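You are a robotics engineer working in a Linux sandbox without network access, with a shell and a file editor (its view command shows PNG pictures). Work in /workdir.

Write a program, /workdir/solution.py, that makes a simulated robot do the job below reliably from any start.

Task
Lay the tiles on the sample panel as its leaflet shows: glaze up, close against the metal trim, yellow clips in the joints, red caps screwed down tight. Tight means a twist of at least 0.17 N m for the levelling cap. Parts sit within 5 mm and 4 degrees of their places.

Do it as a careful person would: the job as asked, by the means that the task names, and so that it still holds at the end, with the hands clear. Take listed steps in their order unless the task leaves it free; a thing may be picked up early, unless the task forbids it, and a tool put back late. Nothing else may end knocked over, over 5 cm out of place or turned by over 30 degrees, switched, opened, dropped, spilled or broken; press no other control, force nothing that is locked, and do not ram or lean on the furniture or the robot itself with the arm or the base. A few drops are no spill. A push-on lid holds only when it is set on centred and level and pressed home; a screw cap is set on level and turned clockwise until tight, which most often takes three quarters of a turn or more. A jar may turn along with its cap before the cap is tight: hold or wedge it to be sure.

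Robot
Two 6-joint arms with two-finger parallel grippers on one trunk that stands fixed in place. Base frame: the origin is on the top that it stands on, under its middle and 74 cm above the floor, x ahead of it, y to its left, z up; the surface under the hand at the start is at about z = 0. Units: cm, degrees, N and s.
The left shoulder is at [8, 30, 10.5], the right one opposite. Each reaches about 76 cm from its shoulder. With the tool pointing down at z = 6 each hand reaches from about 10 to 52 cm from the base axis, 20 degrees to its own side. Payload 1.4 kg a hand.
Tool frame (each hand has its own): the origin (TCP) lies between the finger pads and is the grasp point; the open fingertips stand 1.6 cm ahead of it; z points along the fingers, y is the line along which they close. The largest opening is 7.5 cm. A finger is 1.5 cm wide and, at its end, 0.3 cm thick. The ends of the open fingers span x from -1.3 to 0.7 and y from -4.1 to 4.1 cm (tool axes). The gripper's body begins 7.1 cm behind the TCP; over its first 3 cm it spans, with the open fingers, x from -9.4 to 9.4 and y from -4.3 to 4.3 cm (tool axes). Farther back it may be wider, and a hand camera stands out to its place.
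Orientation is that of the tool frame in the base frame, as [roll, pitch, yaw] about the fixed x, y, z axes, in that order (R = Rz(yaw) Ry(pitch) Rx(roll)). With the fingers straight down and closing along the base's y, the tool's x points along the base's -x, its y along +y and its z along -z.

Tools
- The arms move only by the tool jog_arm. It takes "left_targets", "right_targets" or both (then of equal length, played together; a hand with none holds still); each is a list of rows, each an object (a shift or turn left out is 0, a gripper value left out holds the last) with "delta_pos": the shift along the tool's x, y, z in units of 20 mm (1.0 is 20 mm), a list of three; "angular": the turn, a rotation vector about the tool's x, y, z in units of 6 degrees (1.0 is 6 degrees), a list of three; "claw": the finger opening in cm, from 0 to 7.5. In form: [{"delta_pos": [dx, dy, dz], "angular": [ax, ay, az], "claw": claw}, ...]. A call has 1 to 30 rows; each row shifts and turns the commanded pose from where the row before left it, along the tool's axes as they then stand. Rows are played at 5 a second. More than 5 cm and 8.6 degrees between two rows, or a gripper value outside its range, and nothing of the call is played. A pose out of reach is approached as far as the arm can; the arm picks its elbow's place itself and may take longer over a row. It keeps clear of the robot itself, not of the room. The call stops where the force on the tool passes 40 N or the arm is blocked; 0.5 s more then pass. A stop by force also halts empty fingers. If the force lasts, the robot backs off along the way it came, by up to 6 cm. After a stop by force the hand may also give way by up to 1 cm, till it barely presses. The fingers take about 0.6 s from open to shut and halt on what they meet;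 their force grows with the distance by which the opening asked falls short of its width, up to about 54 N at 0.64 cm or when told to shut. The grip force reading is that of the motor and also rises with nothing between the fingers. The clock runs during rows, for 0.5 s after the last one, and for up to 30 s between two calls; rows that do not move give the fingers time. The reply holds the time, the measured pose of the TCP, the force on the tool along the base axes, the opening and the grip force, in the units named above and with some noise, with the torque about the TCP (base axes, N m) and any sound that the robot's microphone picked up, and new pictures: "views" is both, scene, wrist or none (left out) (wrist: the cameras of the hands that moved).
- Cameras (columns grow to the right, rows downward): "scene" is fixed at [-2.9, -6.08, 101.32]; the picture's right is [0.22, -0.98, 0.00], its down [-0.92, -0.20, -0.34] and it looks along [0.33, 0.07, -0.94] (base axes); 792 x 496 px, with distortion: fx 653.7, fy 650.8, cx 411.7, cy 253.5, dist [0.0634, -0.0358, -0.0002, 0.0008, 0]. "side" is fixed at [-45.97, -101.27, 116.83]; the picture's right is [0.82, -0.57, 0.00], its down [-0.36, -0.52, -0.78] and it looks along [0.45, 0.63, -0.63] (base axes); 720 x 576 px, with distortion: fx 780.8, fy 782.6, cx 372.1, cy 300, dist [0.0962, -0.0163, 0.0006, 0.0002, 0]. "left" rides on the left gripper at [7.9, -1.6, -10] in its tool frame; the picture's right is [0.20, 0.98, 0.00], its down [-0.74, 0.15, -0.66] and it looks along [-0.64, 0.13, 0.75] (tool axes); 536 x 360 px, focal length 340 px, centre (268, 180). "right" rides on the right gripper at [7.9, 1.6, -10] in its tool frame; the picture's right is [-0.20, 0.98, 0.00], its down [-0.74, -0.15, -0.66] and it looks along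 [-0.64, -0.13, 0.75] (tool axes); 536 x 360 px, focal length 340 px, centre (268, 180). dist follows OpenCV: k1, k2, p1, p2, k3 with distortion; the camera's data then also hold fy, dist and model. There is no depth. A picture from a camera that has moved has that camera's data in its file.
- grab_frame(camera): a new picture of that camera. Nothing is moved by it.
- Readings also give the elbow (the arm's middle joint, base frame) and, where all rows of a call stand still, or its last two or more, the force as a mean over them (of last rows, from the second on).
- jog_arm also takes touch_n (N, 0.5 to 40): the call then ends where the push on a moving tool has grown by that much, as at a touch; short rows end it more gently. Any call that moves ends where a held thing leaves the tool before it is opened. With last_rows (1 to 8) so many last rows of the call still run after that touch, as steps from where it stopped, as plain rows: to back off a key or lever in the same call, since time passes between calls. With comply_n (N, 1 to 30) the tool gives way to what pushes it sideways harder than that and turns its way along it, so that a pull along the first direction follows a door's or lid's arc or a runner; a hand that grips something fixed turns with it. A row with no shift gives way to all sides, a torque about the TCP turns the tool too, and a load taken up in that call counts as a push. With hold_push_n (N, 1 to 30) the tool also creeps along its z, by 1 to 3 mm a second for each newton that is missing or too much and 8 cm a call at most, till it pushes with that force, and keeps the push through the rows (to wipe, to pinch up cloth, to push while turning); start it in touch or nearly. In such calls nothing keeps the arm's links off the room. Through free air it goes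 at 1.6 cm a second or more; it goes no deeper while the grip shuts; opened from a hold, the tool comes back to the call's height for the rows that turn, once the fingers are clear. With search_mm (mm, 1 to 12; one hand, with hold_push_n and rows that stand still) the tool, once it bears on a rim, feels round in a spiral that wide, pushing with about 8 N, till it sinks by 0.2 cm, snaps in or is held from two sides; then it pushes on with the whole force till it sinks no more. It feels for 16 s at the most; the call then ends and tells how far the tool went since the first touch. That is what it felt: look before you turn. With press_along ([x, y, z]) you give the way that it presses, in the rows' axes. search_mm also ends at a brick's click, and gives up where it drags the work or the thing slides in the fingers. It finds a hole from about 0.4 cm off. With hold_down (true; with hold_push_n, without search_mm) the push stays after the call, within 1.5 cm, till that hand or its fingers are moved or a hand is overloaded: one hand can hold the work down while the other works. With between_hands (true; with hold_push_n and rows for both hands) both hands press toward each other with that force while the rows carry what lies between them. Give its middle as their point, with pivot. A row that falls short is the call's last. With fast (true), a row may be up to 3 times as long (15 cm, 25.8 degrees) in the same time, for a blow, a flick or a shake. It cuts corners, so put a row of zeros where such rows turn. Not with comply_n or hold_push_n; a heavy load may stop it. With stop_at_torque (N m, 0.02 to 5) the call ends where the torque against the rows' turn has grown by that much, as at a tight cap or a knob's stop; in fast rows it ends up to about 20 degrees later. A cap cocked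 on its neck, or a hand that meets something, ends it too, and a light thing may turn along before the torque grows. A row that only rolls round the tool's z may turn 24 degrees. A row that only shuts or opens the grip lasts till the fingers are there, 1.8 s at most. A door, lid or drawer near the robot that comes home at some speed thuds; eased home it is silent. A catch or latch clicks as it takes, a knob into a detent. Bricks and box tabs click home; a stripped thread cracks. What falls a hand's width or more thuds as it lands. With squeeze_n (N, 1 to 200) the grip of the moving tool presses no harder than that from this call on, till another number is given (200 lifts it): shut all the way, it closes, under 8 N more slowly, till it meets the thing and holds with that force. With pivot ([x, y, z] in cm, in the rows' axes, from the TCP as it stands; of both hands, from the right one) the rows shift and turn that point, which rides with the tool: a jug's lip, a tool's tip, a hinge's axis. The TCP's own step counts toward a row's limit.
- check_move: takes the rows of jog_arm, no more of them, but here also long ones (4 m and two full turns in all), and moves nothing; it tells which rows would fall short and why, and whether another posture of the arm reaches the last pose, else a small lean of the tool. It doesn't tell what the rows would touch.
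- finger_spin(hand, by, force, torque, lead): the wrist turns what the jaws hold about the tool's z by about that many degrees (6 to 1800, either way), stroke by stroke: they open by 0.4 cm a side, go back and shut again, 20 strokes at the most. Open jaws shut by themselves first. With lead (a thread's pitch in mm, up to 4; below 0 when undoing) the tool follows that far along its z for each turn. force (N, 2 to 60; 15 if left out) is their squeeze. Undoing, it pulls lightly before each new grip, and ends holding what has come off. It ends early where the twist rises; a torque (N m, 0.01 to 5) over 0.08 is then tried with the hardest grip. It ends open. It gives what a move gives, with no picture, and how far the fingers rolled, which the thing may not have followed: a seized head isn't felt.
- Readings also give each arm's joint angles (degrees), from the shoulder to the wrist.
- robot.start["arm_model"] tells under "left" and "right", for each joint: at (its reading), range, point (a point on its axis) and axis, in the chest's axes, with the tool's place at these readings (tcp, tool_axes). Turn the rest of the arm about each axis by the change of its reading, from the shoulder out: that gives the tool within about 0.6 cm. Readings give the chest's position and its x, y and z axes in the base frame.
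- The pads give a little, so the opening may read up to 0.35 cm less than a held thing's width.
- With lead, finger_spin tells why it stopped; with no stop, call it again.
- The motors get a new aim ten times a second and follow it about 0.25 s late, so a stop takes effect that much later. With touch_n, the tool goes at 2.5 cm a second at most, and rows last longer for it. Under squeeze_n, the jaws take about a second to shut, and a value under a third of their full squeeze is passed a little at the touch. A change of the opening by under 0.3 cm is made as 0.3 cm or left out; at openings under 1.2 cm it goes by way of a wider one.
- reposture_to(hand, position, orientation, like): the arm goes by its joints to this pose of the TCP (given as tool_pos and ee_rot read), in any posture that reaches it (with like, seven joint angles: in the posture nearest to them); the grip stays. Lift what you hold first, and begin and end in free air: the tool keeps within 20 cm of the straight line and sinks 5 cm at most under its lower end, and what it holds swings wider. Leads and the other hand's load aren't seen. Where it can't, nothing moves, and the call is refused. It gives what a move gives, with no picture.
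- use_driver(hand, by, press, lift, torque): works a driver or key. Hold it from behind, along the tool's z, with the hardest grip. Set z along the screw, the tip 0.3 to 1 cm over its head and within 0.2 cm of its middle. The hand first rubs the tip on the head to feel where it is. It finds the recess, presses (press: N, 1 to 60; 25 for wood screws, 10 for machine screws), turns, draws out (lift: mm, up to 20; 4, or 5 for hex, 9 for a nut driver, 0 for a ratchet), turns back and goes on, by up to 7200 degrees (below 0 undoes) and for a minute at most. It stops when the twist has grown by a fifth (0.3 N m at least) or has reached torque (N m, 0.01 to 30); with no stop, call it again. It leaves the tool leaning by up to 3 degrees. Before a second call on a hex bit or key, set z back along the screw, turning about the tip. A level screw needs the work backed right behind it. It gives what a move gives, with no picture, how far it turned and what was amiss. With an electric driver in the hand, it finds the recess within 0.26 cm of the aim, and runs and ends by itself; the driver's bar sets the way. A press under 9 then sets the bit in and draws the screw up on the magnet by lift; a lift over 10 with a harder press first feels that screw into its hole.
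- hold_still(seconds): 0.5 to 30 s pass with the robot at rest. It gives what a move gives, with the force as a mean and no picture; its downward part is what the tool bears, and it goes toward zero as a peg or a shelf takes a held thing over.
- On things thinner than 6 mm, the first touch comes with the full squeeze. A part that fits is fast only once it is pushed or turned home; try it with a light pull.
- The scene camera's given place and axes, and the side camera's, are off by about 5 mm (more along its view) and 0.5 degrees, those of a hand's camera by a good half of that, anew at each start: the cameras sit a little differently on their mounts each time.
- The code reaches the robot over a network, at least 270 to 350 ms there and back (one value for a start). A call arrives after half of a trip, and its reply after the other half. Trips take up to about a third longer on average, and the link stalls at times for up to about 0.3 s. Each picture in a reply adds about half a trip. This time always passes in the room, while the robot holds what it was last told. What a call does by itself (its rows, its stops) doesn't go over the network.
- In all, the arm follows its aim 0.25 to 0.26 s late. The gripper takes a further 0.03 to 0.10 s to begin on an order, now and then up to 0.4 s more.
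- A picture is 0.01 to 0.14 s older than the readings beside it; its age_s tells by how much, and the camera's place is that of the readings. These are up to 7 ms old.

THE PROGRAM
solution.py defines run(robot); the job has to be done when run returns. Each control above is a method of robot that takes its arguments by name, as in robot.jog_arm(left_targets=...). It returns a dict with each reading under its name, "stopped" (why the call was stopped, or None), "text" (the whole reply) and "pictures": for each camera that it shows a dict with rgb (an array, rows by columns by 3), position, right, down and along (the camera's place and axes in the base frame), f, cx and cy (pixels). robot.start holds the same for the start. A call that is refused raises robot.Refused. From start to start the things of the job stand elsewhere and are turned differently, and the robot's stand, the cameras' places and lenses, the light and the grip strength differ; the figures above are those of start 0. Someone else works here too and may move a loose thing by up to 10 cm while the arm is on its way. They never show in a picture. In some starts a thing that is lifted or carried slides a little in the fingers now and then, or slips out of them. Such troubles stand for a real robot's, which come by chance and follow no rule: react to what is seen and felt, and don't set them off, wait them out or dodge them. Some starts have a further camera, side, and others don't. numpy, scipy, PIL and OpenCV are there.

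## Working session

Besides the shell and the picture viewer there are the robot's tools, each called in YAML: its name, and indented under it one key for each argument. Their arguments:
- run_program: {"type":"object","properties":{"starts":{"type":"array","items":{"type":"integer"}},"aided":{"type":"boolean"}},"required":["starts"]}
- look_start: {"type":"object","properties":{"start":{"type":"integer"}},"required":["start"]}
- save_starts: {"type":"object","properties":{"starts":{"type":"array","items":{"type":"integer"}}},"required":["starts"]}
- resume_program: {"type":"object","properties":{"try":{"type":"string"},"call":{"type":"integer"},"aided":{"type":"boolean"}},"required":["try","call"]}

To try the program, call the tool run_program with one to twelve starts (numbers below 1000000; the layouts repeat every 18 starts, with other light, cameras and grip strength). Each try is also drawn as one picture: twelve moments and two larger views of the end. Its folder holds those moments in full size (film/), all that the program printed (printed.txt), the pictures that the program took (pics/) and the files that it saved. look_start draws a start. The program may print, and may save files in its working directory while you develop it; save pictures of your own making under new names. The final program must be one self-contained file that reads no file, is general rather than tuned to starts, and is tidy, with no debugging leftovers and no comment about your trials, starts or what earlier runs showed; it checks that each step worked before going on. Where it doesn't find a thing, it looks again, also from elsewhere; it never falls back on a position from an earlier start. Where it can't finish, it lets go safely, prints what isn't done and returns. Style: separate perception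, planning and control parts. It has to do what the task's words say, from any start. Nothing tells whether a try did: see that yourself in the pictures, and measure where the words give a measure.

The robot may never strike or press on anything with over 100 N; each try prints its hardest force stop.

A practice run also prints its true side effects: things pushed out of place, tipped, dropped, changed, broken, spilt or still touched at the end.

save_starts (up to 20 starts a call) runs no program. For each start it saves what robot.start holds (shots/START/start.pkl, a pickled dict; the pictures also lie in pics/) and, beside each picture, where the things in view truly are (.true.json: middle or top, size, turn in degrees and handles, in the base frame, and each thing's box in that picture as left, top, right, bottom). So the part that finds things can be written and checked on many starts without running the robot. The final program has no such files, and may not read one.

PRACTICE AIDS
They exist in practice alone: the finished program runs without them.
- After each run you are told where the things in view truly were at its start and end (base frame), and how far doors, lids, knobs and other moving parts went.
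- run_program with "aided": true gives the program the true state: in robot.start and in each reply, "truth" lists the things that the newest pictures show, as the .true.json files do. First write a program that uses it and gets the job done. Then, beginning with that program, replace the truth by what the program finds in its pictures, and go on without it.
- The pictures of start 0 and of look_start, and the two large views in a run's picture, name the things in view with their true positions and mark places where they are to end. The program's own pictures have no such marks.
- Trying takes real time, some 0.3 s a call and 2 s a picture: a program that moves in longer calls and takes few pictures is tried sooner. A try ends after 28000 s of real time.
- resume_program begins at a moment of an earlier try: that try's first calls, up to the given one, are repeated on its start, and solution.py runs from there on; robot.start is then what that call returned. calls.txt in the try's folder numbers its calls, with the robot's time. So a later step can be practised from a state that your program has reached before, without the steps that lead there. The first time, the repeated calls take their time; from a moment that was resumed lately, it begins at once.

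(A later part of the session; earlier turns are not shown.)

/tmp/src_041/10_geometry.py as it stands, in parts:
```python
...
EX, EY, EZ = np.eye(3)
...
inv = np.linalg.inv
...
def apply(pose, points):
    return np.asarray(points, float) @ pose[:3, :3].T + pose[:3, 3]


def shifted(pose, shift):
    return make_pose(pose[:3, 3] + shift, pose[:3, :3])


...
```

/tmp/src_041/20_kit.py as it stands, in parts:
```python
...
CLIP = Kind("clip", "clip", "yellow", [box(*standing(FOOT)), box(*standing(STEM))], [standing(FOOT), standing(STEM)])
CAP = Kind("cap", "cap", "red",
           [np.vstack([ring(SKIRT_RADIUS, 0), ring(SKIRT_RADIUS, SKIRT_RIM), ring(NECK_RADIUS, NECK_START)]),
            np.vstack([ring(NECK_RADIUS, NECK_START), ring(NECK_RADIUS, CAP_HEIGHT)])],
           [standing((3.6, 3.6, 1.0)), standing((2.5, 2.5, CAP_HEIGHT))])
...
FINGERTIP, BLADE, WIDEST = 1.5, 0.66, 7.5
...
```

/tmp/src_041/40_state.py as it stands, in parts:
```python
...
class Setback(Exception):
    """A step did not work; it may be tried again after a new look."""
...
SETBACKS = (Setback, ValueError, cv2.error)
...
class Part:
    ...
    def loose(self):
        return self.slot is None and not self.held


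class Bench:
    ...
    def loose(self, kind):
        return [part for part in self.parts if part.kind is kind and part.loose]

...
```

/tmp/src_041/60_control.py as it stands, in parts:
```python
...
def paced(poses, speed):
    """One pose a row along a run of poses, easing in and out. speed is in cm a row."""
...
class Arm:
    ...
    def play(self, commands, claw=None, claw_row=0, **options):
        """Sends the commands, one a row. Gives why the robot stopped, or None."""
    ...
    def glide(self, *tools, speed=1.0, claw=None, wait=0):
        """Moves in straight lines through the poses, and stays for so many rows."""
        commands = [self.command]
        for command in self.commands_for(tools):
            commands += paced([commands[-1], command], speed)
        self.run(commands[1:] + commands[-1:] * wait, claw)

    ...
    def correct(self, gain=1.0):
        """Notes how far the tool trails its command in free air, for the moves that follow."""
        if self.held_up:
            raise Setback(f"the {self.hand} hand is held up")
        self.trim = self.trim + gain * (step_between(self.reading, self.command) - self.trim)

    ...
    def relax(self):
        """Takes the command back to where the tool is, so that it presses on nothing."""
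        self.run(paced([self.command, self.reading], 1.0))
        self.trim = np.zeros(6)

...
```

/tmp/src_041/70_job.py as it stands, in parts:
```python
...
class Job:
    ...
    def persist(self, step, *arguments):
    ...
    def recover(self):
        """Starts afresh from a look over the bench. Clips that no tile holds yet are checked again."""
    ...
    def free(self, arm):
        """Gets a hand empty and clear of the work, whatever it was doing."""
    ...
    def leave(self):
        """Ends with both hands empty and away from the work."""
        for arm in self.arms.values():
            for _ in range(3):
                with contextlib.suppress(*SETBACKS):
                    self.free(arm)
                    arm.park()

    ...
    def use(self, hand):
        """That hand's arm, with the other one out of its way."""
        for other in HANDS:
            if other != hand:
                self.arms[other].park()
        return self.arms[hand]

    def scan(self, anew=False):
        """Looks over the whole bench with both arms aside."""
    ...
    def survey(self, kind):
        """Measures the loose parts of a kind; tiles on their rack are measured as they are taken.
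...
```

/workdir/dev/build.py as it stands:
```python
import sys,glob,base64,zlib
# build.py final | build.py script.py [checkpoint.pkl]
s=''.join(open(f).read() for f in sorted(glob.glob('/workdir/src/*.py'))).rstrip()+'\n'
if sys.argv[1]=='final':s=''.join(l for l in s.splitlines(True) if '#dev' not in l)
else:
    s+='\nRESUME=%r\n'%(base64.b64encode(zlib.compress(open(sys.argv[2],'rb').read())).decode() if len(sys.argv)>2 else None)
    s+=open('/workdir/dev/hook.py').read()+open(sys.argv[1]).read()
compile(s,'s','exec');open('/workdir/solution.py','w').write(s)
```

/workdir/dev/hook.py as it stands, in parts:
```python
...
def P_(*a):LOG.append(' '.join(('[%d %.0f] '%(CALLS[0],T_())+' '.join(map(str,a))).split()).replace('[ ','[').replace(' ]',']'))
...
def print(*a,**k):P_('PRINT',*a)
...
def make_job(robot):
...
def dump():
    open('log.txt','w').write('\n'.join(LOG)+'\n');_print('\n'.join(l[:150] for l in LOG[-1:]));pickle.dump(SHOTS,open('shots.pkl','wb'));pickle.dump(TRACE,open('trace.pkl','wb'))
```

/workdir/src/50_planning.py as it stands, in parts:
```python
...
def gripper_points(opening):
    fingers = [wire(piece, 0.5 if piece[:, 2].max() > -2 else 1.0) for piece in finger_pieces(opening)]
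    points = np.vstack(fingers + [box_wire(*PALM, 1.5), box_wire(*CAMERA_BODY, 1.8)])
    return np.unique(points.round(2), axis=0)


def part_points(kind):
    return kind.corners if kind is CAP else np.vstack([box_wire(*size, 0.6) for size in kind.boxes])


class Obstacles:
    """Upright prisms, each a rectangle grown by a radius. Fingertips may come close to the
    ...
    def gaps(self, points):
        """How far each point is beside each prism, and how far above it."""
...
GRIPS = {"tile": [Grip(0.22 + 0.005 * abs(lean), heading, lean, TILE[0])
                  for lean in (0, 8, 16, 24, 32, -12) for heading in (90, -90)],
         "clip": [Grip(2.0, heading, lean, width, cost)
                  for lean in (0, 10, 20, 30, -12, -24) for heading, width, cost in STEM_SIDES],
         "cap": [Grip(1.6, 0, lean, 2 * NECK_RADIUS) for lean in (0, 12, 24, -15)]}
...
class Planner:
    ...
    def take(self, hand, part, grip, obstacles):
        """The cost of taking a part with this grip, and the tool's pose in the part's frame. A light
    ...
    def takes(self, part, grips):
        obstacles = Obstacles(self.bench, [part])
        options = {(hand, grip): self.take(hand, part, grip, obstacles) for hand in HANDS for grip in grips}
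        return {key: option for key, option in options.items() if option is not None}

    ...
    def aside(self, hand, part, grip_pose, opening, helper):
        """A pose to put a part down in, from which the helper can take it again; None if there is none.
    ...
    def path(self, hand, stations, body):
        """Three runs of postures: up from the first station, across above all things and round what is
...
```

```bash
cd /workdir && cut -c1-220 runs/043_start10/log.txt; head -5 runs/043_start10/calls.txt | cut -c1-250; ls -la /tmp/ck.pkl; python - <<'E'
import pickle
d=pickle.load(open('/tmp/ck.pkl','rb'));print(d['calls'])
E
cat dev/mkck.py; grep -n "try\b" runs/043_start10/calls.txt | head
```

```text
[607 1289] take cap right [23.89 -9.58 0.91] lean 36 w 2.5
[609 1294] look#0 r panel 97/129 corr [-0.03 0. 0.06 0.16 -0.42 0.09]
[609 1294] measure cap True 95/118 d [-0.04 -0. 0.02 -0.02 -0.06 2.81] est-true [0.05 0.06 0.03] true [-23.3 -29.7 2.4] yaw -153 tilt 0 tilt 0
[614 1302] look#1 r panel 86/111 corr [0.03 -0.02 -0.03 -0.03 0.03 -0.02] | held 66/75 d [-0.03 -0.01 0.1 -0.08 2.17 -0.03] est-true [0.1 0.19 -0.08] true [-23.4 -29.8 3.5] yaw -153 tilt 1
[617 1310] relax lag [0.24 0.09 -0.56 0.13 0.38 -0.34] F [0.0, -0.1, -0.1] load at [-42.98 -25.95 0.43]
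[620 1315] put aside cap [3.94 -6.29 0.62] tilt 1
[622 1322] scan ca?(4,-6,-0.0)
[624 1330] look#2 r
[624 1330] detect cap [3.99 -6.28 0.17] tilt 0 est-true [0.1 0.05 0.17] true [-43.2 -26.3 1.5] yaw -93 tilt 0
[624 1330] direct right
[624 1330] take cap right [3.99 -6.28 0.17] lean -38 w 2.5
[626 1339] look#3 r
[626 1339] measure cap True 86/110 d [0.14 -0.05 0.03 0.06 -0.06 -0.55] est-true [0.24 -0. 0.2] true [-43.2 -26.3 1.5] yaw -93 tilt 0 tilt 0
[631 1347] look#4 r | held 41/80 d [0.22 -0.05 -0.21 0.6 -0.71 0.2] est-true [0.21 0.06 0.38] true [-43.4 -26.5 2.8] yaw -93 tilt 1
[635 1360] relax lag [-0.02 -0.11 -0.75 -0.15 0.35 -0.15] F [-0.2, 0.4, 2.8] load at [-24.78 -24.94 1.31]
[638 1364] put aside cap [22.32 -4.91 1.36] tilt 1
[640 1369] look#5 r panel 139/149 corr [-0.19 0.02 -0.09 -0.15 -0.01 0.34]
[640 1369] detect cap [22.24 -5.01 0.91] tilt 0 est-true [0.04 0.05 0.01] true [-24.9 -25.1 2.4] yaw 72 tilt 0
[640 1369] no way to (14, -30)
[641 1378] take cap left [22.24 -5.01 0.91] lean 36 w 2.5
[643 1385] look#6 l panel 43/85 REJ corr [0.08 -0.01 -0.07 0.18 0.07 -0.11]
[643 1385] measure cap True 86/115 d [-0.03 -0.12 0.23 0.05 0.05 1.78] est-true [0.01 -0.08 0.24] true [-24.9 -25.1 2.4] yaw 72 tilt 0 tilt 0
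[649 1393] look#7 l panel 28/60 REJ corr [0. -0. -0. 0. 0. -0.] | held 66/69 d [-0.08 -0.01 -0.21 0.2 -0.98 -0.01] est-true [0.04 0.03 0.3] true [-25. -25. 3.5] yaw 72 tilt 1
[651 1400] PRINT Giving up the left arm stopped: a pose is out of reach
[651 1400] relax lag [0. 0. 0. 0. 0. 0.] F [-0.5, 0.5, 0.8] load at [-41.15 -16.06 2.56]
[654 1403] look#8 l | held 65/68 d [0.07 -0.02 -0.13 0.26 1.04 -0.08] est-true [0.06 -0.01 0.58] true [-41.1 -15.8 5.6] yaw -6 tilt 3
[656 1407] relax lag [0. 0. 0. 0. 0. 0.] F [0.3, 0.1, 0.5] load at [-41.23 -15.97 2.64]
[659 1410] look#9 l | held 67/68 d [0.03 -0.01 -0.04 -0.05 0.46 -0.02] est-true [-0.03 0.11 0.53] true [-41.2 -15.8 5.7] yaw -6 tilt 0
[661 1414] relax lag [0. 0. 0. 0. 0. 0.] F [0.0, -0.9, 0.3] load at [-41.1 -15.98 2.56]
[664 1417] look#10 l | held 67/68 d [-0.01 0. 0.01 -0.05 -0.16 -0.04] est-true [0.13 0.09 0.58] true [-41.2 -15.9 5.5] yaw -6 tilt 1
[666 1422] PRINT done 13
1 4.8 s jog_arm
2 8.4 s jog_arm
3 8.8 s grab_frame
4 17.7 s jog_arm
5 18.0 s grab_frame
-rw-r--r-- 1 agent agent 34685 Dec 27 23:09 /tmp/ck.pkl
30
# mkck.py run call : a checkpoint for any call, from the last one before it
import pickle,sys,glob
d='/workdir/runs/'+sys.argv[1];n=int(sys.argv[2]);tr=pickle.load(open(d+'/trace.pkl','rb'))
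f=max((f for f in glob.glob(d+'/ck_*.pkl') if int(f[-7:-4])<=n),key=lambda f:int(f[-7:-4]));c=pickle.load(open(f,'rb'))
for m,ctl,k,r,cm in tr:
    if m<=n:c['readings'].update({a:b for a,b in r.items() if a!='truth'})
    if m==n+1:c['arms']={h:(cm[h],v[1]*0,None,v[3]) for h,v in c['arms'].items()}
c['calls']=n;pickle.dump(c,open('/tmp/ck.pkl','wb'));print(f)
```

```bash
cd /workdir && python - <<'E'
import sys
sys.path.insert(0,'/workdir/dev'); from ed import rep
rep('''        """Sets the held part down upright in a free place, or else back where it was."""
        part, opening = arm.load, min(arm.opening + 1.5, WIDEST)
        pose = self.planner.aside(arm.hand, part, inv(arm.in_hand), opening, helper)
        tool = arm.taken_at if pose is None else pose @ inv(arm.in_hand)
        arm.go_to(shifted(tool, 2 * EZ))
        arm.glide(shifted(tool, 0.7 * EZ))
        arm.correct()
        arm.glide(shifted(tool, -0.2 * EZ), speed=0.3, wait=1)
        arm.relax()
''','''        """Sets the held part down upright in a free place, or else back where it was. If that fails
        too, the part is lowered on to whatever lies under it."""
        part, opening, grip_pose = arm.load, min(arm.opening + 1.5, WIDEST), inv(arm.in_hand)
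        arm.set_downs += 1
        if arm.set_downs <= 3:
            pose = self.planner.aside(arm.hand, part, grip_pose, opening, helper) if arm.set_downs <= 2 else None
            tool = arm.taken_at if pose is None else pose @ grip_pose
            arm.go_to(shifted(tool, 2 * EZ))
            arm.glide(shifted(tool, 0.7 * EZ))
            arm.correct()
            arm.glide(shifted(tool, -0.2 * EZ), speed=0.3, wait=1)
        else:
            body = np.vstack([gripper_points(round(opening, 1)), apply(arm.in_hand, part_points(part.kind))])
            arm.sink(Obstacles(self.bench).room_under(apply(arm.tool, body)))
        arm.relax()
''')
rep('''            for _ in range(3):
                with contextlib.suppress(*SETBACKS):
                    self.free(arm)''','''            for _ in range(5):
                with contextlib.suppress(*SETBACKS):
                    self.free(arm)''')
rep('''        self.load, self.in_hand, self.taken_at = None, np.eye(4), None
''','''        self.load, self.in_hand, self.taken_at, self.set_downs = None, np.eye(4), None, 0
''')
rep('''        self.load, self.in_hand, self.taken_at, part.held = part, in_hand, taken_at, True
''','''        self.load, self.in_hand, self.taken_at, self.set_downs, part.held = part, in_hand, taken_at, 0, True
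''')
rep('''    def settle(self, tool, tolerance=0.08, tries=3):''','''    def sink(self, depth):
        """Moves straight down by that much, or as far as the arm gets."""
        self.play(paced([self.command, shifted(self.reading, -depth * EZ)], 0.4))

    def settle(self, tool, tolerance=0.08, tries=3):''')
rep('''    def lift(self, points, side, height):''','''    def room_under(self, points):
        beside, above = self.gaps(points)
        return max(0.0, above[beside <= 0].min())

    def lift(self, points, side, height):''')
E
cat > dev/x10.py <<'E'

# practice only: forces the set-down of a held part to fail, to try the fallbacks of leave()
def run(robot):
    job=make_job(robot)
    try:
        job.persist(job.prepare)
        for slot,fails in ((next(s for s in job.slots if s.kind is CAP),2),(next(s for s in job.slots if s.kind is CLIP),3),(job.slots[0],3),(next(s for s in job.slots if s.kind is CAP),3)):
            job.survey(slot.kind);part=job.bench.loose(slot.kind)[0];takes=job.planner.takes(part,GRIPS[slot.kind.shape])
            if not takes:P_('no take');continue
            (h,g),(c,rel)=min(takes.items(),key=lambda kv:kv[1][0]+kv[0][1].cost)
            try:arm=job.take(job.use(h),part,g,rel)
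            except Setback as s:P_('take failed',s);job.recover();continue
            left=[fails];real=arm.go_to
            def go_to(*a,**k):
                if left[0]>0:left[0]-=1;P_('forced failure');raise Setback('forced')
                return real(*a,**k)
            arm.go_to=go_to;job.leave();arm.go_to=real
            P_('after leave load',arm.load,'parked',arm.parked);job.scan()
    except Exception:P_(traceback.format_exc())
    dump()
E
awk 'length>120' src/*.py; python dev/build.py dev/x10.py
```

```text
(no output)
```

run_program:
  starts: [3,8]
  aided: true

```text
start 3: the program ran to its end; ended at 281 s after 134 calls; force stops 0; side effects: none; picture: runs/044_start3/film.png
truly, at the start (base frame, cm): tile sample panel middle [38.5, 9.5, 2.7], turned -90.0 degrees; green brick tile middle [46.0, 37.0, 2.2], turned -90.0 degrees; white brick tile middle [46.0, -18.0, 2.2], turned -90.0 degrees; white brick tile middle [37.8, -18.0, 2.2], turned -90.0 degrees; green brick tile middle [37.8, 37.0, 2.2], turned -90.0 degrees; green brick tile middle [29.6, 37.0, 2.2], turned -90.0 degrees; white brick tile middle [29.6, -18.0, 2.2], turned -90.0 degrees; levelling clip middle [17.3, 38.7, 2.0], turned 64.0 degrees; levelling clip middle [23.1, 33.3, 2.9], turned 113.0 degrees; levelling clip middle [12.4, 12.6, 2.0], turned -143.0 degrees; levelling clip middle [24.4, 19.6, 2.9], turned -164.0 degrees; levelling cap middle [21.4, 5.8, 2.4], turned 149.0 degrees; levelling cap middle [23.0, -1.5, 2.4], turned -90.0 degrees; levelling cap middle [20.7, -7.8, 2.4], turned 35.0 degrees; levelling cap middle [9.7, -6.2, 1.5], turned 56.0 degrees; tile sample kit board middle [34.5, 9.5, 0.9], turned -90.0 degrees
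truly, at the end (base frame, cm): tile sample panel middle [38.5, 9.5, 2.7], turned -90.0 degrees; green brick tile middle [45.7, 36.5, 2.2], turned -91.0 degrees; white brick tile middle [46.0, -18.0, 2.2], turned -90.0 degrees; white brick tile middle [37.8, -18.0, 2.2], turned -90.0 degrees; green brick tile middle [37.8, 37.0, 2.2], turned -90.0 degrees; green brick tile middle [29.6, 37.0, 2.2], turned -90.0 degrees; white brick tile middle [29.6, -18.0, 2.2], turned -90.0 degrees; levelling clip middle [17.3, 38.7, 2.0], turned 64.0 degrees; levelling clip middle [23.1, 33.3, 2.9], turned 113.0 degrees; levelling clip middle [12.4, 12.6, 2.0], turned -143.0 degrees; levelling clip middle [24.3, 19.7, 2.9], turned -164.0 degrees; levelling cap middle [21.4, 6.2, 2.4], turned 147.0 degrees; levelling cap middle [23.0, -1.5, 2.4], turned -90.0 degrees; levelling cap middle [20.7, -7.8, 2.4], turned 35.0 degrees; levelling cap middle [9.7, -6.2, 1.5], turned 56.0 degrees; brown mailer right inner wall middle [10.3, 80.9, 0.2], turned to 0.0 degrees (shut 90.0, open 0.0)
truly, parts that move: brown mailer right inner wall turns from 90 (shut) to 0 (open) degrees: 0 at the start, 0 to 0 on the way, 0 at the end
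[134 281] scan gr?(46,37,1.7) gr?(38,38,1.7) gr?(30,38,1.7) wh?(29,-18,1.7) wh?(38,-18,1.7) wh?(46,-18,1.7) cl(24,20,0.9) cl(13,13,-0.0) cl(23,34,0.9)

start 8: the program ran to its end; ended at 306 s after 139 calls; force stops 0; side effects: none; picture: runs/044_start8/film.png
truly, at the start (base frame, cm): tile sample panel middle [38.5, -0.5, 2.7], turned -90.0 degrees; green brick tile middle [46.0, 27.0, 2.2], turned -90.0 degrees; white brick tile middle [46.0, -28.0, 2.2], turned -90.0 degrees; white brick tile middle [37.8, -28.0, 2.2], turned -90.0 degrees; green brick tile middle [37.8, 27.0, 2.2], turned -90.0 degrees; green brick tile middle [29.6, 27.0, 2.2], turned -90.0 degrees; white brick tile middle [29.6, -28.0, 2.2], turned -90.0 degrees; levelling clip middle [13.6, 21.8, 2.0], turned 143.0 degrees; levelling clip middle [24.4, 13.9, 2.9], turned 31.0 degrees; levelling clip middle [14.4, 11.5, 2.0], turned -116.0 degrees; levelling clip middle [13.1, -1.5, 2.0], turned -34.0 degrees; levelling cap middle [20.3, -4.2, 2.4], turned -171.0 degrees; levelling cap middle [20.4, -12.7, 2.4], turned -40.0 degrees; levelling cap middle [20.1, -24.7, 2.4], turned 38.0 degrees; levelling cap middle [23.0, -35.8, 2.4], turned 150.0 degrees; tile sample kit board middle [34.5, -0.5, 0.9], turned -90.0 degrees
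truly, at the end (base frame, cm): tile sample panel middle [38.5, -0.5, 2.7], turned -90.0 degrees; green brick tile middle [46.0, 27.0, 2.2], turned -90.0 degrees; white brick tile middle [46.0, -28.0, 2.2], turned -90.0 degrees; white brick tile middle [37.8, -28.0, 2.2], turned -90.0 degrees; green brick tile middle [37.8, 27.0, 2.2], turned -90.0 degrees; green brick tile middle [29.4, 27.3, 2.2], turned -90.0 degrees; white brick tile middle [29.6, -28.0, 2.2], turned -90.0 degrees; levelling clip middle [13.6, 21.8, 2.0], turned 143.0 degrees; levelling clip middle [24.4, 13.9, 2.9], turned 31.0 degrees; levelling clip middle [14.4, 11.5, 2.0], turned -116.0 degrees; levelling clip middle [12.9, -1.7, 2.0], turned -34.0 degrees; levelling cap middle [20.7, -4.4, 2.4], turned -171.0 degrees; levelling cap middle [20.4, -12.7, 2.4], turned -40.0 degrees; levelling cap middle [20.1, -24.7, 2.4], turned 38.0 degrees; levelling cap middle [23.0, -35.8, 2.4], turned 150.0 degrees; wax tin middle [23.0, 63.5, 1.0], turned -90.0 degrees
[139 306] scan gr?(30,28,1.7) gr?(38,27,1.7) gr?(46,27,1.7) wh?(30,-28,1.7) wh?(38,-28,1.7) wh?(46,-28,1.7) cl?(13,-1,-0.0) cl(25,14,0.9) cl(15,12,-0.
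```

```bash
cd /workdir; for s in 3 8; do grep -v "look#\|measure\|detect" runs/044_start$s/log.txt | cut -c1-170; echo; done; python dev/build.py final; cp solution.py /tmp/solution_045.py; rm -rf /tmp/src_045; cp -r src /tmp/src_045; diff /tmp/solution_041.py solution.py; grep -n "#dev\|open(\|pickle" solution.py
```

```text
[3 9] scan gr?(46,38,1.7) gr?(38,38,1.7) gr?(30,38,1.7) wh?(29,-18,1.7) wh?(38,-18,1.7) wh?(46,-18,1.7) cl?(24,20,0.9) cl?(12,13,-0.0) cl?(23,34,0.9) cl?(17,39,-0.0) ca?(
[24 72] take cap left [21.41 6.12 0.9] lean -0 w 2.5
[31 84] relax lag [-0.05 -0.05 0.23 -0.35 -0.25 -0.12] F [-1.0, 0.4, -1.7] load at [-25.69 -18.97 1.93]
[34 88] forced failure
[34 88] relax lag [0. 0. 0. 0. 0. 0.] F [-0.9, 0.9, -0.1] load at [-25.6 -19.13 4.19]
[37 92] forced failure
[37 92] relax lag [0. 0. 0. 0. 0. 0.] F [0.1, 0.8, -1.3] load at [-25.58 -19.18 6.61]
[43 102] relax lag [0.04 0.12 -0.27 0.41 0.24 -0.16] F [-0.8, 0.1, 1.7] load at [-25.59 -19.12 0.63]
[46 106] put aside cap [21.47 6. 0.65] tilt 4
[47 112] after leave load None parked True
[48 112] scan gr?(46,38,1.7) gr?(38,38,1.7) gr?(30,38,1.7) wh?(29,-18,1.7) wh?(38,-18,1.7) wh?(46,-18,1.7) cl?(24,20,0.9) cl?(12,13,-0.0) cl?(23,34,0.9) cl?(17,39,-0.0) c
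[54 128] take clip left [24.49 19.94 0.9] lean -0 w 0.2
[61 139] relax lag [0.11 0.05 0.14 0.2 -0.34 0.07] F [-0.8, -0.1, 0.2] load at [-22.75 -5.07 2.25]
[64 142] forced failure
[64 142] relax lag [0. 0. 0. 0. 0. 0.] F [0.9, 0.7, -1.5] load at [-22.75 -5.1 4.7]
[67 146] forced failure
[67 146] relax lag [0. 0. 0. 0. 0. 0.] F [-1.1, 0.0, -0.8] load at [-22.74 -5.13 7.2]
[70 150] forced failure
[70 150] relax lag [0. 0. 0. 0. 0. 0.] F [-0.4, 0.7, -0.1] load at [-22.72 -5.17 9.59]
[74 161] relax lag [0.07 -0.02 -0.27 0.14 0.25 -0.01] F [-0.1, 0.4, 0.2] load at [-22.7 -5.12 1.2]
[77 165] put aside clip [24.28 19.9 1.25] tilt 1
[78 169] after leave load None parked True
[79 169] scan gr?(46,38,1.7) gr?(38,38,1.7) gr?(30,38,1.7) wh?(29,-18,1.7) wh?(38,-18,1.7) wh?(46,-18,1.7) cl?(24,20,0.9) cl(13,13,-0.0) cl(23,34,0.9) cl(17,40,-0.0) ca?(
[79 169] take green tile left [46.12 37.62 1.7] lean -0 w 5.0
[87 187] relax lag [0.3 0.01 0.57 0.08 -0.91 -0.06] F [-0.2, 0.2, -2.3] load at [-1.29 11.96 2.86]
[90 190] forced failure
[90 190] relax lag [0. 0. 0. 0. 0. 0.] F [-0.5, -0.5, -2.1] load at [-1.81 11.98 4.46]
[93 194] forced failure
[93 194] relax lag [0. 0. 0. 0. 0. 0.] F [-1.9, -0.2, -2.7] load at [-1.73 12.15 6.89]
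[96 198] forced failure
[96 198] relax lag [0. 0. 0. 0. 0. 0.] F [0.6, 0.0, -1.0] load at [-1.49 11.91 9.83]
[100 208] relax lag [-0.2 -0.02 -0.82 -0.08 0.9 -0.03] F [0.7, 0.6, 0.3] load at [-1.25 11.93 2.68]
[103 212] put aside green tile [45.82 37.08 2.76] tilt 4
[104 218] after leave load None parked True
[105 218] scan gr?(46,37,1.7) gr?(38,38,1.7) gr?(30,38,1.7) wh?(29,-18,1.7) wh?(38,-18,1.7) wh?(46,-18,1.7) cl?(24,20,0.9) cl(13,13,-0.0) cl(23,34,0.9) cl(17,40,-0.0) ca?
[108 233] take cap right [21.44 6.21 0.91] lean -0 w 2.5
[116 247] relax lag [0.01 0.04 0.05 0.14 0.01 -0.38] F [-0.2, -0.9, -0.9] load at [-25.73 -18.86 2.27]
[119 250] forced failure
[119 250] relax lag [0. 0. 0. 0. 0. 0.] F [-1.0, -1.4, -0.3] load at [-25.71 -18.8 4.66]
[122 254] forced failure
[122 254] relax lag [0. 0. 0. 0. 0. 0.] F [-0.6, -1.2, -0.7] load at [-25.66 -18.72 7.49]
[125 258] forced failure
[125 258] relax lag [0. 0. 0. 0. 0. 0.] F [0.7, -1.0, -1.1] load at [-25.66 -18.62 9.74]
[129 269] relax lag [0.04 0.03 -0.56 -0.68 0.19 0.11] F [-0.2, -0.8, 2.8] load at [-25.75 -18.45 1.61]
[132 274] put aside cap [21.28 6.59 1.64] tilt 5
[133 281] after leave load None parked True
[134 281] scan gr?(46,37,1.7) gr?(38,38,1.7) gr?(30,38,1.7) wh?(29,-18,1.7) wh?(38,-18,1.7) wh?(46,-18,1.7) cl(24,20,0.9) cl(13,13,-0.0) cl(23,34,0.9) cl(17,40,-0.0) ca?(

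[3 9] scan gr?(30,27,1.7) gr?(38,27,1.7) gr?(46,27,1.7) wh?(30,-28,1.7) wh?(38,-28,1.7) wh?(46,-28,1.7) cl?(13,-1,-0.0) cl?(24,14,0.9) cl?(14,12,-0.0) cl?(14,22,-0.0) ca?
[23 67] take cap right [20.73 -4. 0.92] lean -0 w 2.5
[30 79] relax lag [0.05 0.06 0.42 0.4 -0.15 -0.32] F [0.5, -0.3, -1.0] load at [-26.83 -18.91 2.02]
[33 82] forced failure
[33 82] relax lag [0. 0. 0. 0. 0. 0.] F [-0.6, 0.1, -0.6] load at [-26.78 -18.91 3.94]
[36 86] forced failure
[36 86] relax lag [0. 0. 0. 0. 0. 0.] F [-0.8, 0.2, -0.8] load at [-26.76 -18.89 6.54]
[42 96] relax lag [0.02 -0.13 -0.34 -0.84 0.6 -0.21] F [0.8, 0.8, 0.1] load at [-26.87 -18.83 1.]
[45 100] put aside cap [20.62 -3.55 1.04] tilt 0
[46 106] after leave load None parked True
[47 106] scan gr?(30,27,1.7) gr?(38,27,1.7) gr?(46,27,1.7) wh?(30,-28,1.7) wh?(38,-28,1.7) wh?(46,-28,1.7) cl?(13,-1,-0.0) cl?(24,14,0.9) cl?(14,12,-0.0) cl?(14,22,-0.0) 
[62 159] take clip left [13.47 -0.82 -0.] lean -0 w 0.2
[70 173] relax lag [0.09 -0.16 0.37 -0.78 -0.19 -0.16] F [-0.3, -1.4, -1.1] load at [-34.06 -16.28 1.33]
[73 176] forced failure
[73 176] relax lag [0. 0. 0. 0. 0. 0.] F [0.2, 0.0, -1.0] load at [-34.25 -16.15 3.34]
[76 180] forced failure
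[76 180] relax lag [0. 0. 0. 0. 0. 0.] F [-0.4, 2.0, -0.8] load at [-34.16 -16.19 5.92]
[79 184] forced failure
[79 184] relax lag [0. 0. 0. 0. 0. 0.] F [0.1, 0.6, -0.5] load at [-34.17 -16.14 8.39]
[83 194] relax lag [-0.03 0.18 -0.45 0.72 0.04 -0.22] F [-0.2, 0.1, 1.0] load at [-34.11 -16.44 0.48]
[86 199] put aside clip [13.39 -1.23 0.57] tilt 1
[87 205] after leave load None parked True
[88 205] scan gr?(30,27,1.7) gr?(38,27,1.7) gr?(46,27,1.7) wh?(30,-28,1.7) wh?(38,-28,1.7) wh?(46,-28,1.7) cl?(13,-1,-0.0) cl(25,14,0.9) cl(15,12,-0.0) cl(14,23,0.5) ca(2
[88 205] take green tile left [29.88 27.38 1.7] lean -0 w 5.0
[96 222] relax lag [0.26 -0.05 0.21 -0.06 -0.54 -0.05] F [-0.5, 0.5, -1.9] load at [-17.73 12.32 3.37]
[99 226] forced failure
[99 226] relax lag [0. 0. 0. 0. 0. 0.] F [0.4, 0.7, -2.1] load at [-18.11 12.34 5.6]
[102 229] forced failure
[102 229] relax lag [0. 0. 0. 0. 0. 0.] F [0.5, -0.3, -2.2] load at [-17.92 12.32 8.07]
[105 233] forced failure
[105 233] relax lag [0. 0. 0. 0. 0. 0.] F [0.3, -0.3, -1.6] load at [-18.03 12.33 10.51]
[109 244] relax lag [-0.18 -0.09 -0.59 0.17 0.51 -0.1] F [0.1, -1.4, -0.4] load at [-17.78 12.52 2.32]
[112 248] put aside green tile [30.01 27.68 2.58] tilt 0
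[113 254] after leave load None parked True
[114 254] scan gr?(30,28,1.7) gr?(38,27,1.7) gr?(46,27,1.7) wh?(30,-28,1.7) wh?(38,-28,1.7) wh?(46,-28,1.7) cl?(13,-1,-0.0) cl(25,14,0.9) cl(15,12,-0.0) cl(14,23,0.5) ca(
[114 254] take cap left [20.73 -3.71 0.91] lean -0 w 2.5
[121 271] relax lag [-0.26 -0.06 0.06 -0.24 0.21 -0.03] F [0.3, 0.5, -0.2] load at [-26.83 -18.95 2.04]
[124 275] forced failure
[124 275] relax lag [0. 0. 0. 0. 0. 0.] F [0.3, -0.5, -1.0] load at [-26.6 -18.78 4.34]
[127 279] forced failure
[127 279] relax lag [0. 0. 0. 0. 0. 0.] F [-0.6, -0.2, -1.2] load at [-26.57 -18.88 6.76]
[130 283] forced failure
[130 283] relax lag [0. 0. 0. 0. 0. 0.] F [-0.2, 1.1, -0.4] load at [-26.56 -18.91 9.4]
[134 295] relax lag [0. 0.13 -0.62 0.87 0.37 -0.03] F [-0.5, -0.7, -0.5] load at [-26.47 -19.25 1.57]
[137 299] put aside cap [21.05 -4.03 1.6] tilt 2
[138 306] after leave load None parked True
[139 306] scan gr?(30,28,1.7) gr?(38,27,1.7) gr?(46,27,1.7) wh?(30,-28,1.7) wh?(38,-28,1.7) wh?(46,-28,1.7) cl?(13,-1,-0.0) cl(25,14,0.9) cl(15,12,-0.0) cl(14,23,0.5) ca?

1480a1481,1484
>     def room_under(self, points):
>         beside, above = self.gaps(points)
>         return max(0.0, above[beside <= 0].min())
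> 
1515a1520
>                + [Grip(1.6, 0, lean, 2 * NECK_RADIUS) for lean in (36, -27, -38)]
1907c1912
<         self.load, self.in_hand, self.taken_at = None, np.eye(4), None
---
>         self.load, self.in_hand, self.taken_at, self.set_downs = None, np.eye(4), None, 0
1966c1971
<         self.load, self.in_hand, self.taken_at, part.held = part, in_hand, taken_at, True
---
>         self.load, self.in_hand, self.taken_at, self.set_downs, part.held = part, in_hand, taken_at, 0, True
2003a2009,2012
>     def sink(self, depth):
>         """Moves straight down by that much, or as far as the arm gets."""
>         self.play(paced([self.command, shifted(self.reading, -depth * EZ)], 0.4))
> 
2225c2234
<             for _ in range(3):
---
>             for _ in range(5):
2413,2420c2422,2435
<         """Sets the held part down upright in a free place, or else back where it was."""
<         part, opening = arm.load, min(arm.opening + 1.5, WIDEST)
<         pose = self.planner.aside(arm.hand, part, inv(arm.in_hand), opening, helper)
<         tool = arm.taken_at if pose is None else pose @ inv(arm.in_hand)
<         arm.go_to(shifted(tool, 2 * EZ))
<         arm.glide(shifted(tool, 0.7 * EZ))
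<         arm.correct()
<         arm.glide(shifted(tool, -0.2 * EZ), speed=0.3, wait=1)
---
>         """Sets the held part down upright in a free place, or else back where it was. If that fails
>         too, the part is lowered on to whatever lies under it."""
>         part, opening, grip_pose = arm.load, min(arm.opening + 1.5, WIDEST), inv(arm.in_hand)
>         arm.set_downs += 1
>         if arm.set_downs <= 3:
>             pose = self.planner.aside(arm.hand, part, grip_pose, opening, helper) if arm.set_downs <= 2 else None
>             tool = arm.taken_at if pose is None else pose @ grip_pose
>             arm.go_to(shifted(tool, 2 * EZ))
>             arm.glide(shifted(tool, 0.7 * EZ))
>             arm.correct()
>             arm.glide(shifted(tool, -0.2 * EZ), speed=0.3, wait=1)
>         else:
>             body = np.vstack([gripper_points(round(opening, 1)), apply(arm.in_hand, part_points(part.kind))])
>             arm.sink(Obstacles(self.bench).room_under(apply(arm.tool, body)))
```

```bash
cd /workdir && python - <<'E'
import sys
sys.path.insert(0,'/workdir/dev'); from ed import rep
rep('''        """Moves straight down by that much, or as far as the arm gets."""
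        self.play(paced([self.command, shifted(self.reading, -depth * EZ)], 0.4))
''','''        """Moves straight down by that much, or as far as the arm gets. The command leads a little."""
        self.play(paced([self.command, shifted(self.reading, -(depth + 0.4) * EZ)], 0.4))
''')
E
awk 'length>120' src/*.py; python dev/build.py final; cp solution.py /tmp/solution_045.py; rm -rf /tmp/src_045; cp -r src /tmp/src_045; python -m pyflakes solution.py 2>&1 | head; head -30 solution.py
```

```text
python3.13: No module named pyflakes
"""Lays the tiles, levelling clips and caps on the sample panel as its leaflet shows.

Parts: geometry, the kit, perception, state estimation, planning, control, the job.
Lengths are in cm, and a pose is a 4 x 4 matrix in the base frame.
"""
import contextlib
import copy
import functools
import itertools

import cv2
import numpy as np
from scipy.ndimage import gaussian_filter1d

# ======================================================================================
# Geometry
# ======================================================================================

DEG = np.pi / 180
EX, EY, EZ = np.eye(3)
HANDS = ("left", "right")
SIDE = {"left": 1, "right": -1}
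inv = np.linalg.inv
norm = np.linalg.norm


def unit(v):
    v = np.asarray(v, float)
    return v / np.maximum(norm(v, axis=-1, keepdims=True), 1e-12)
```

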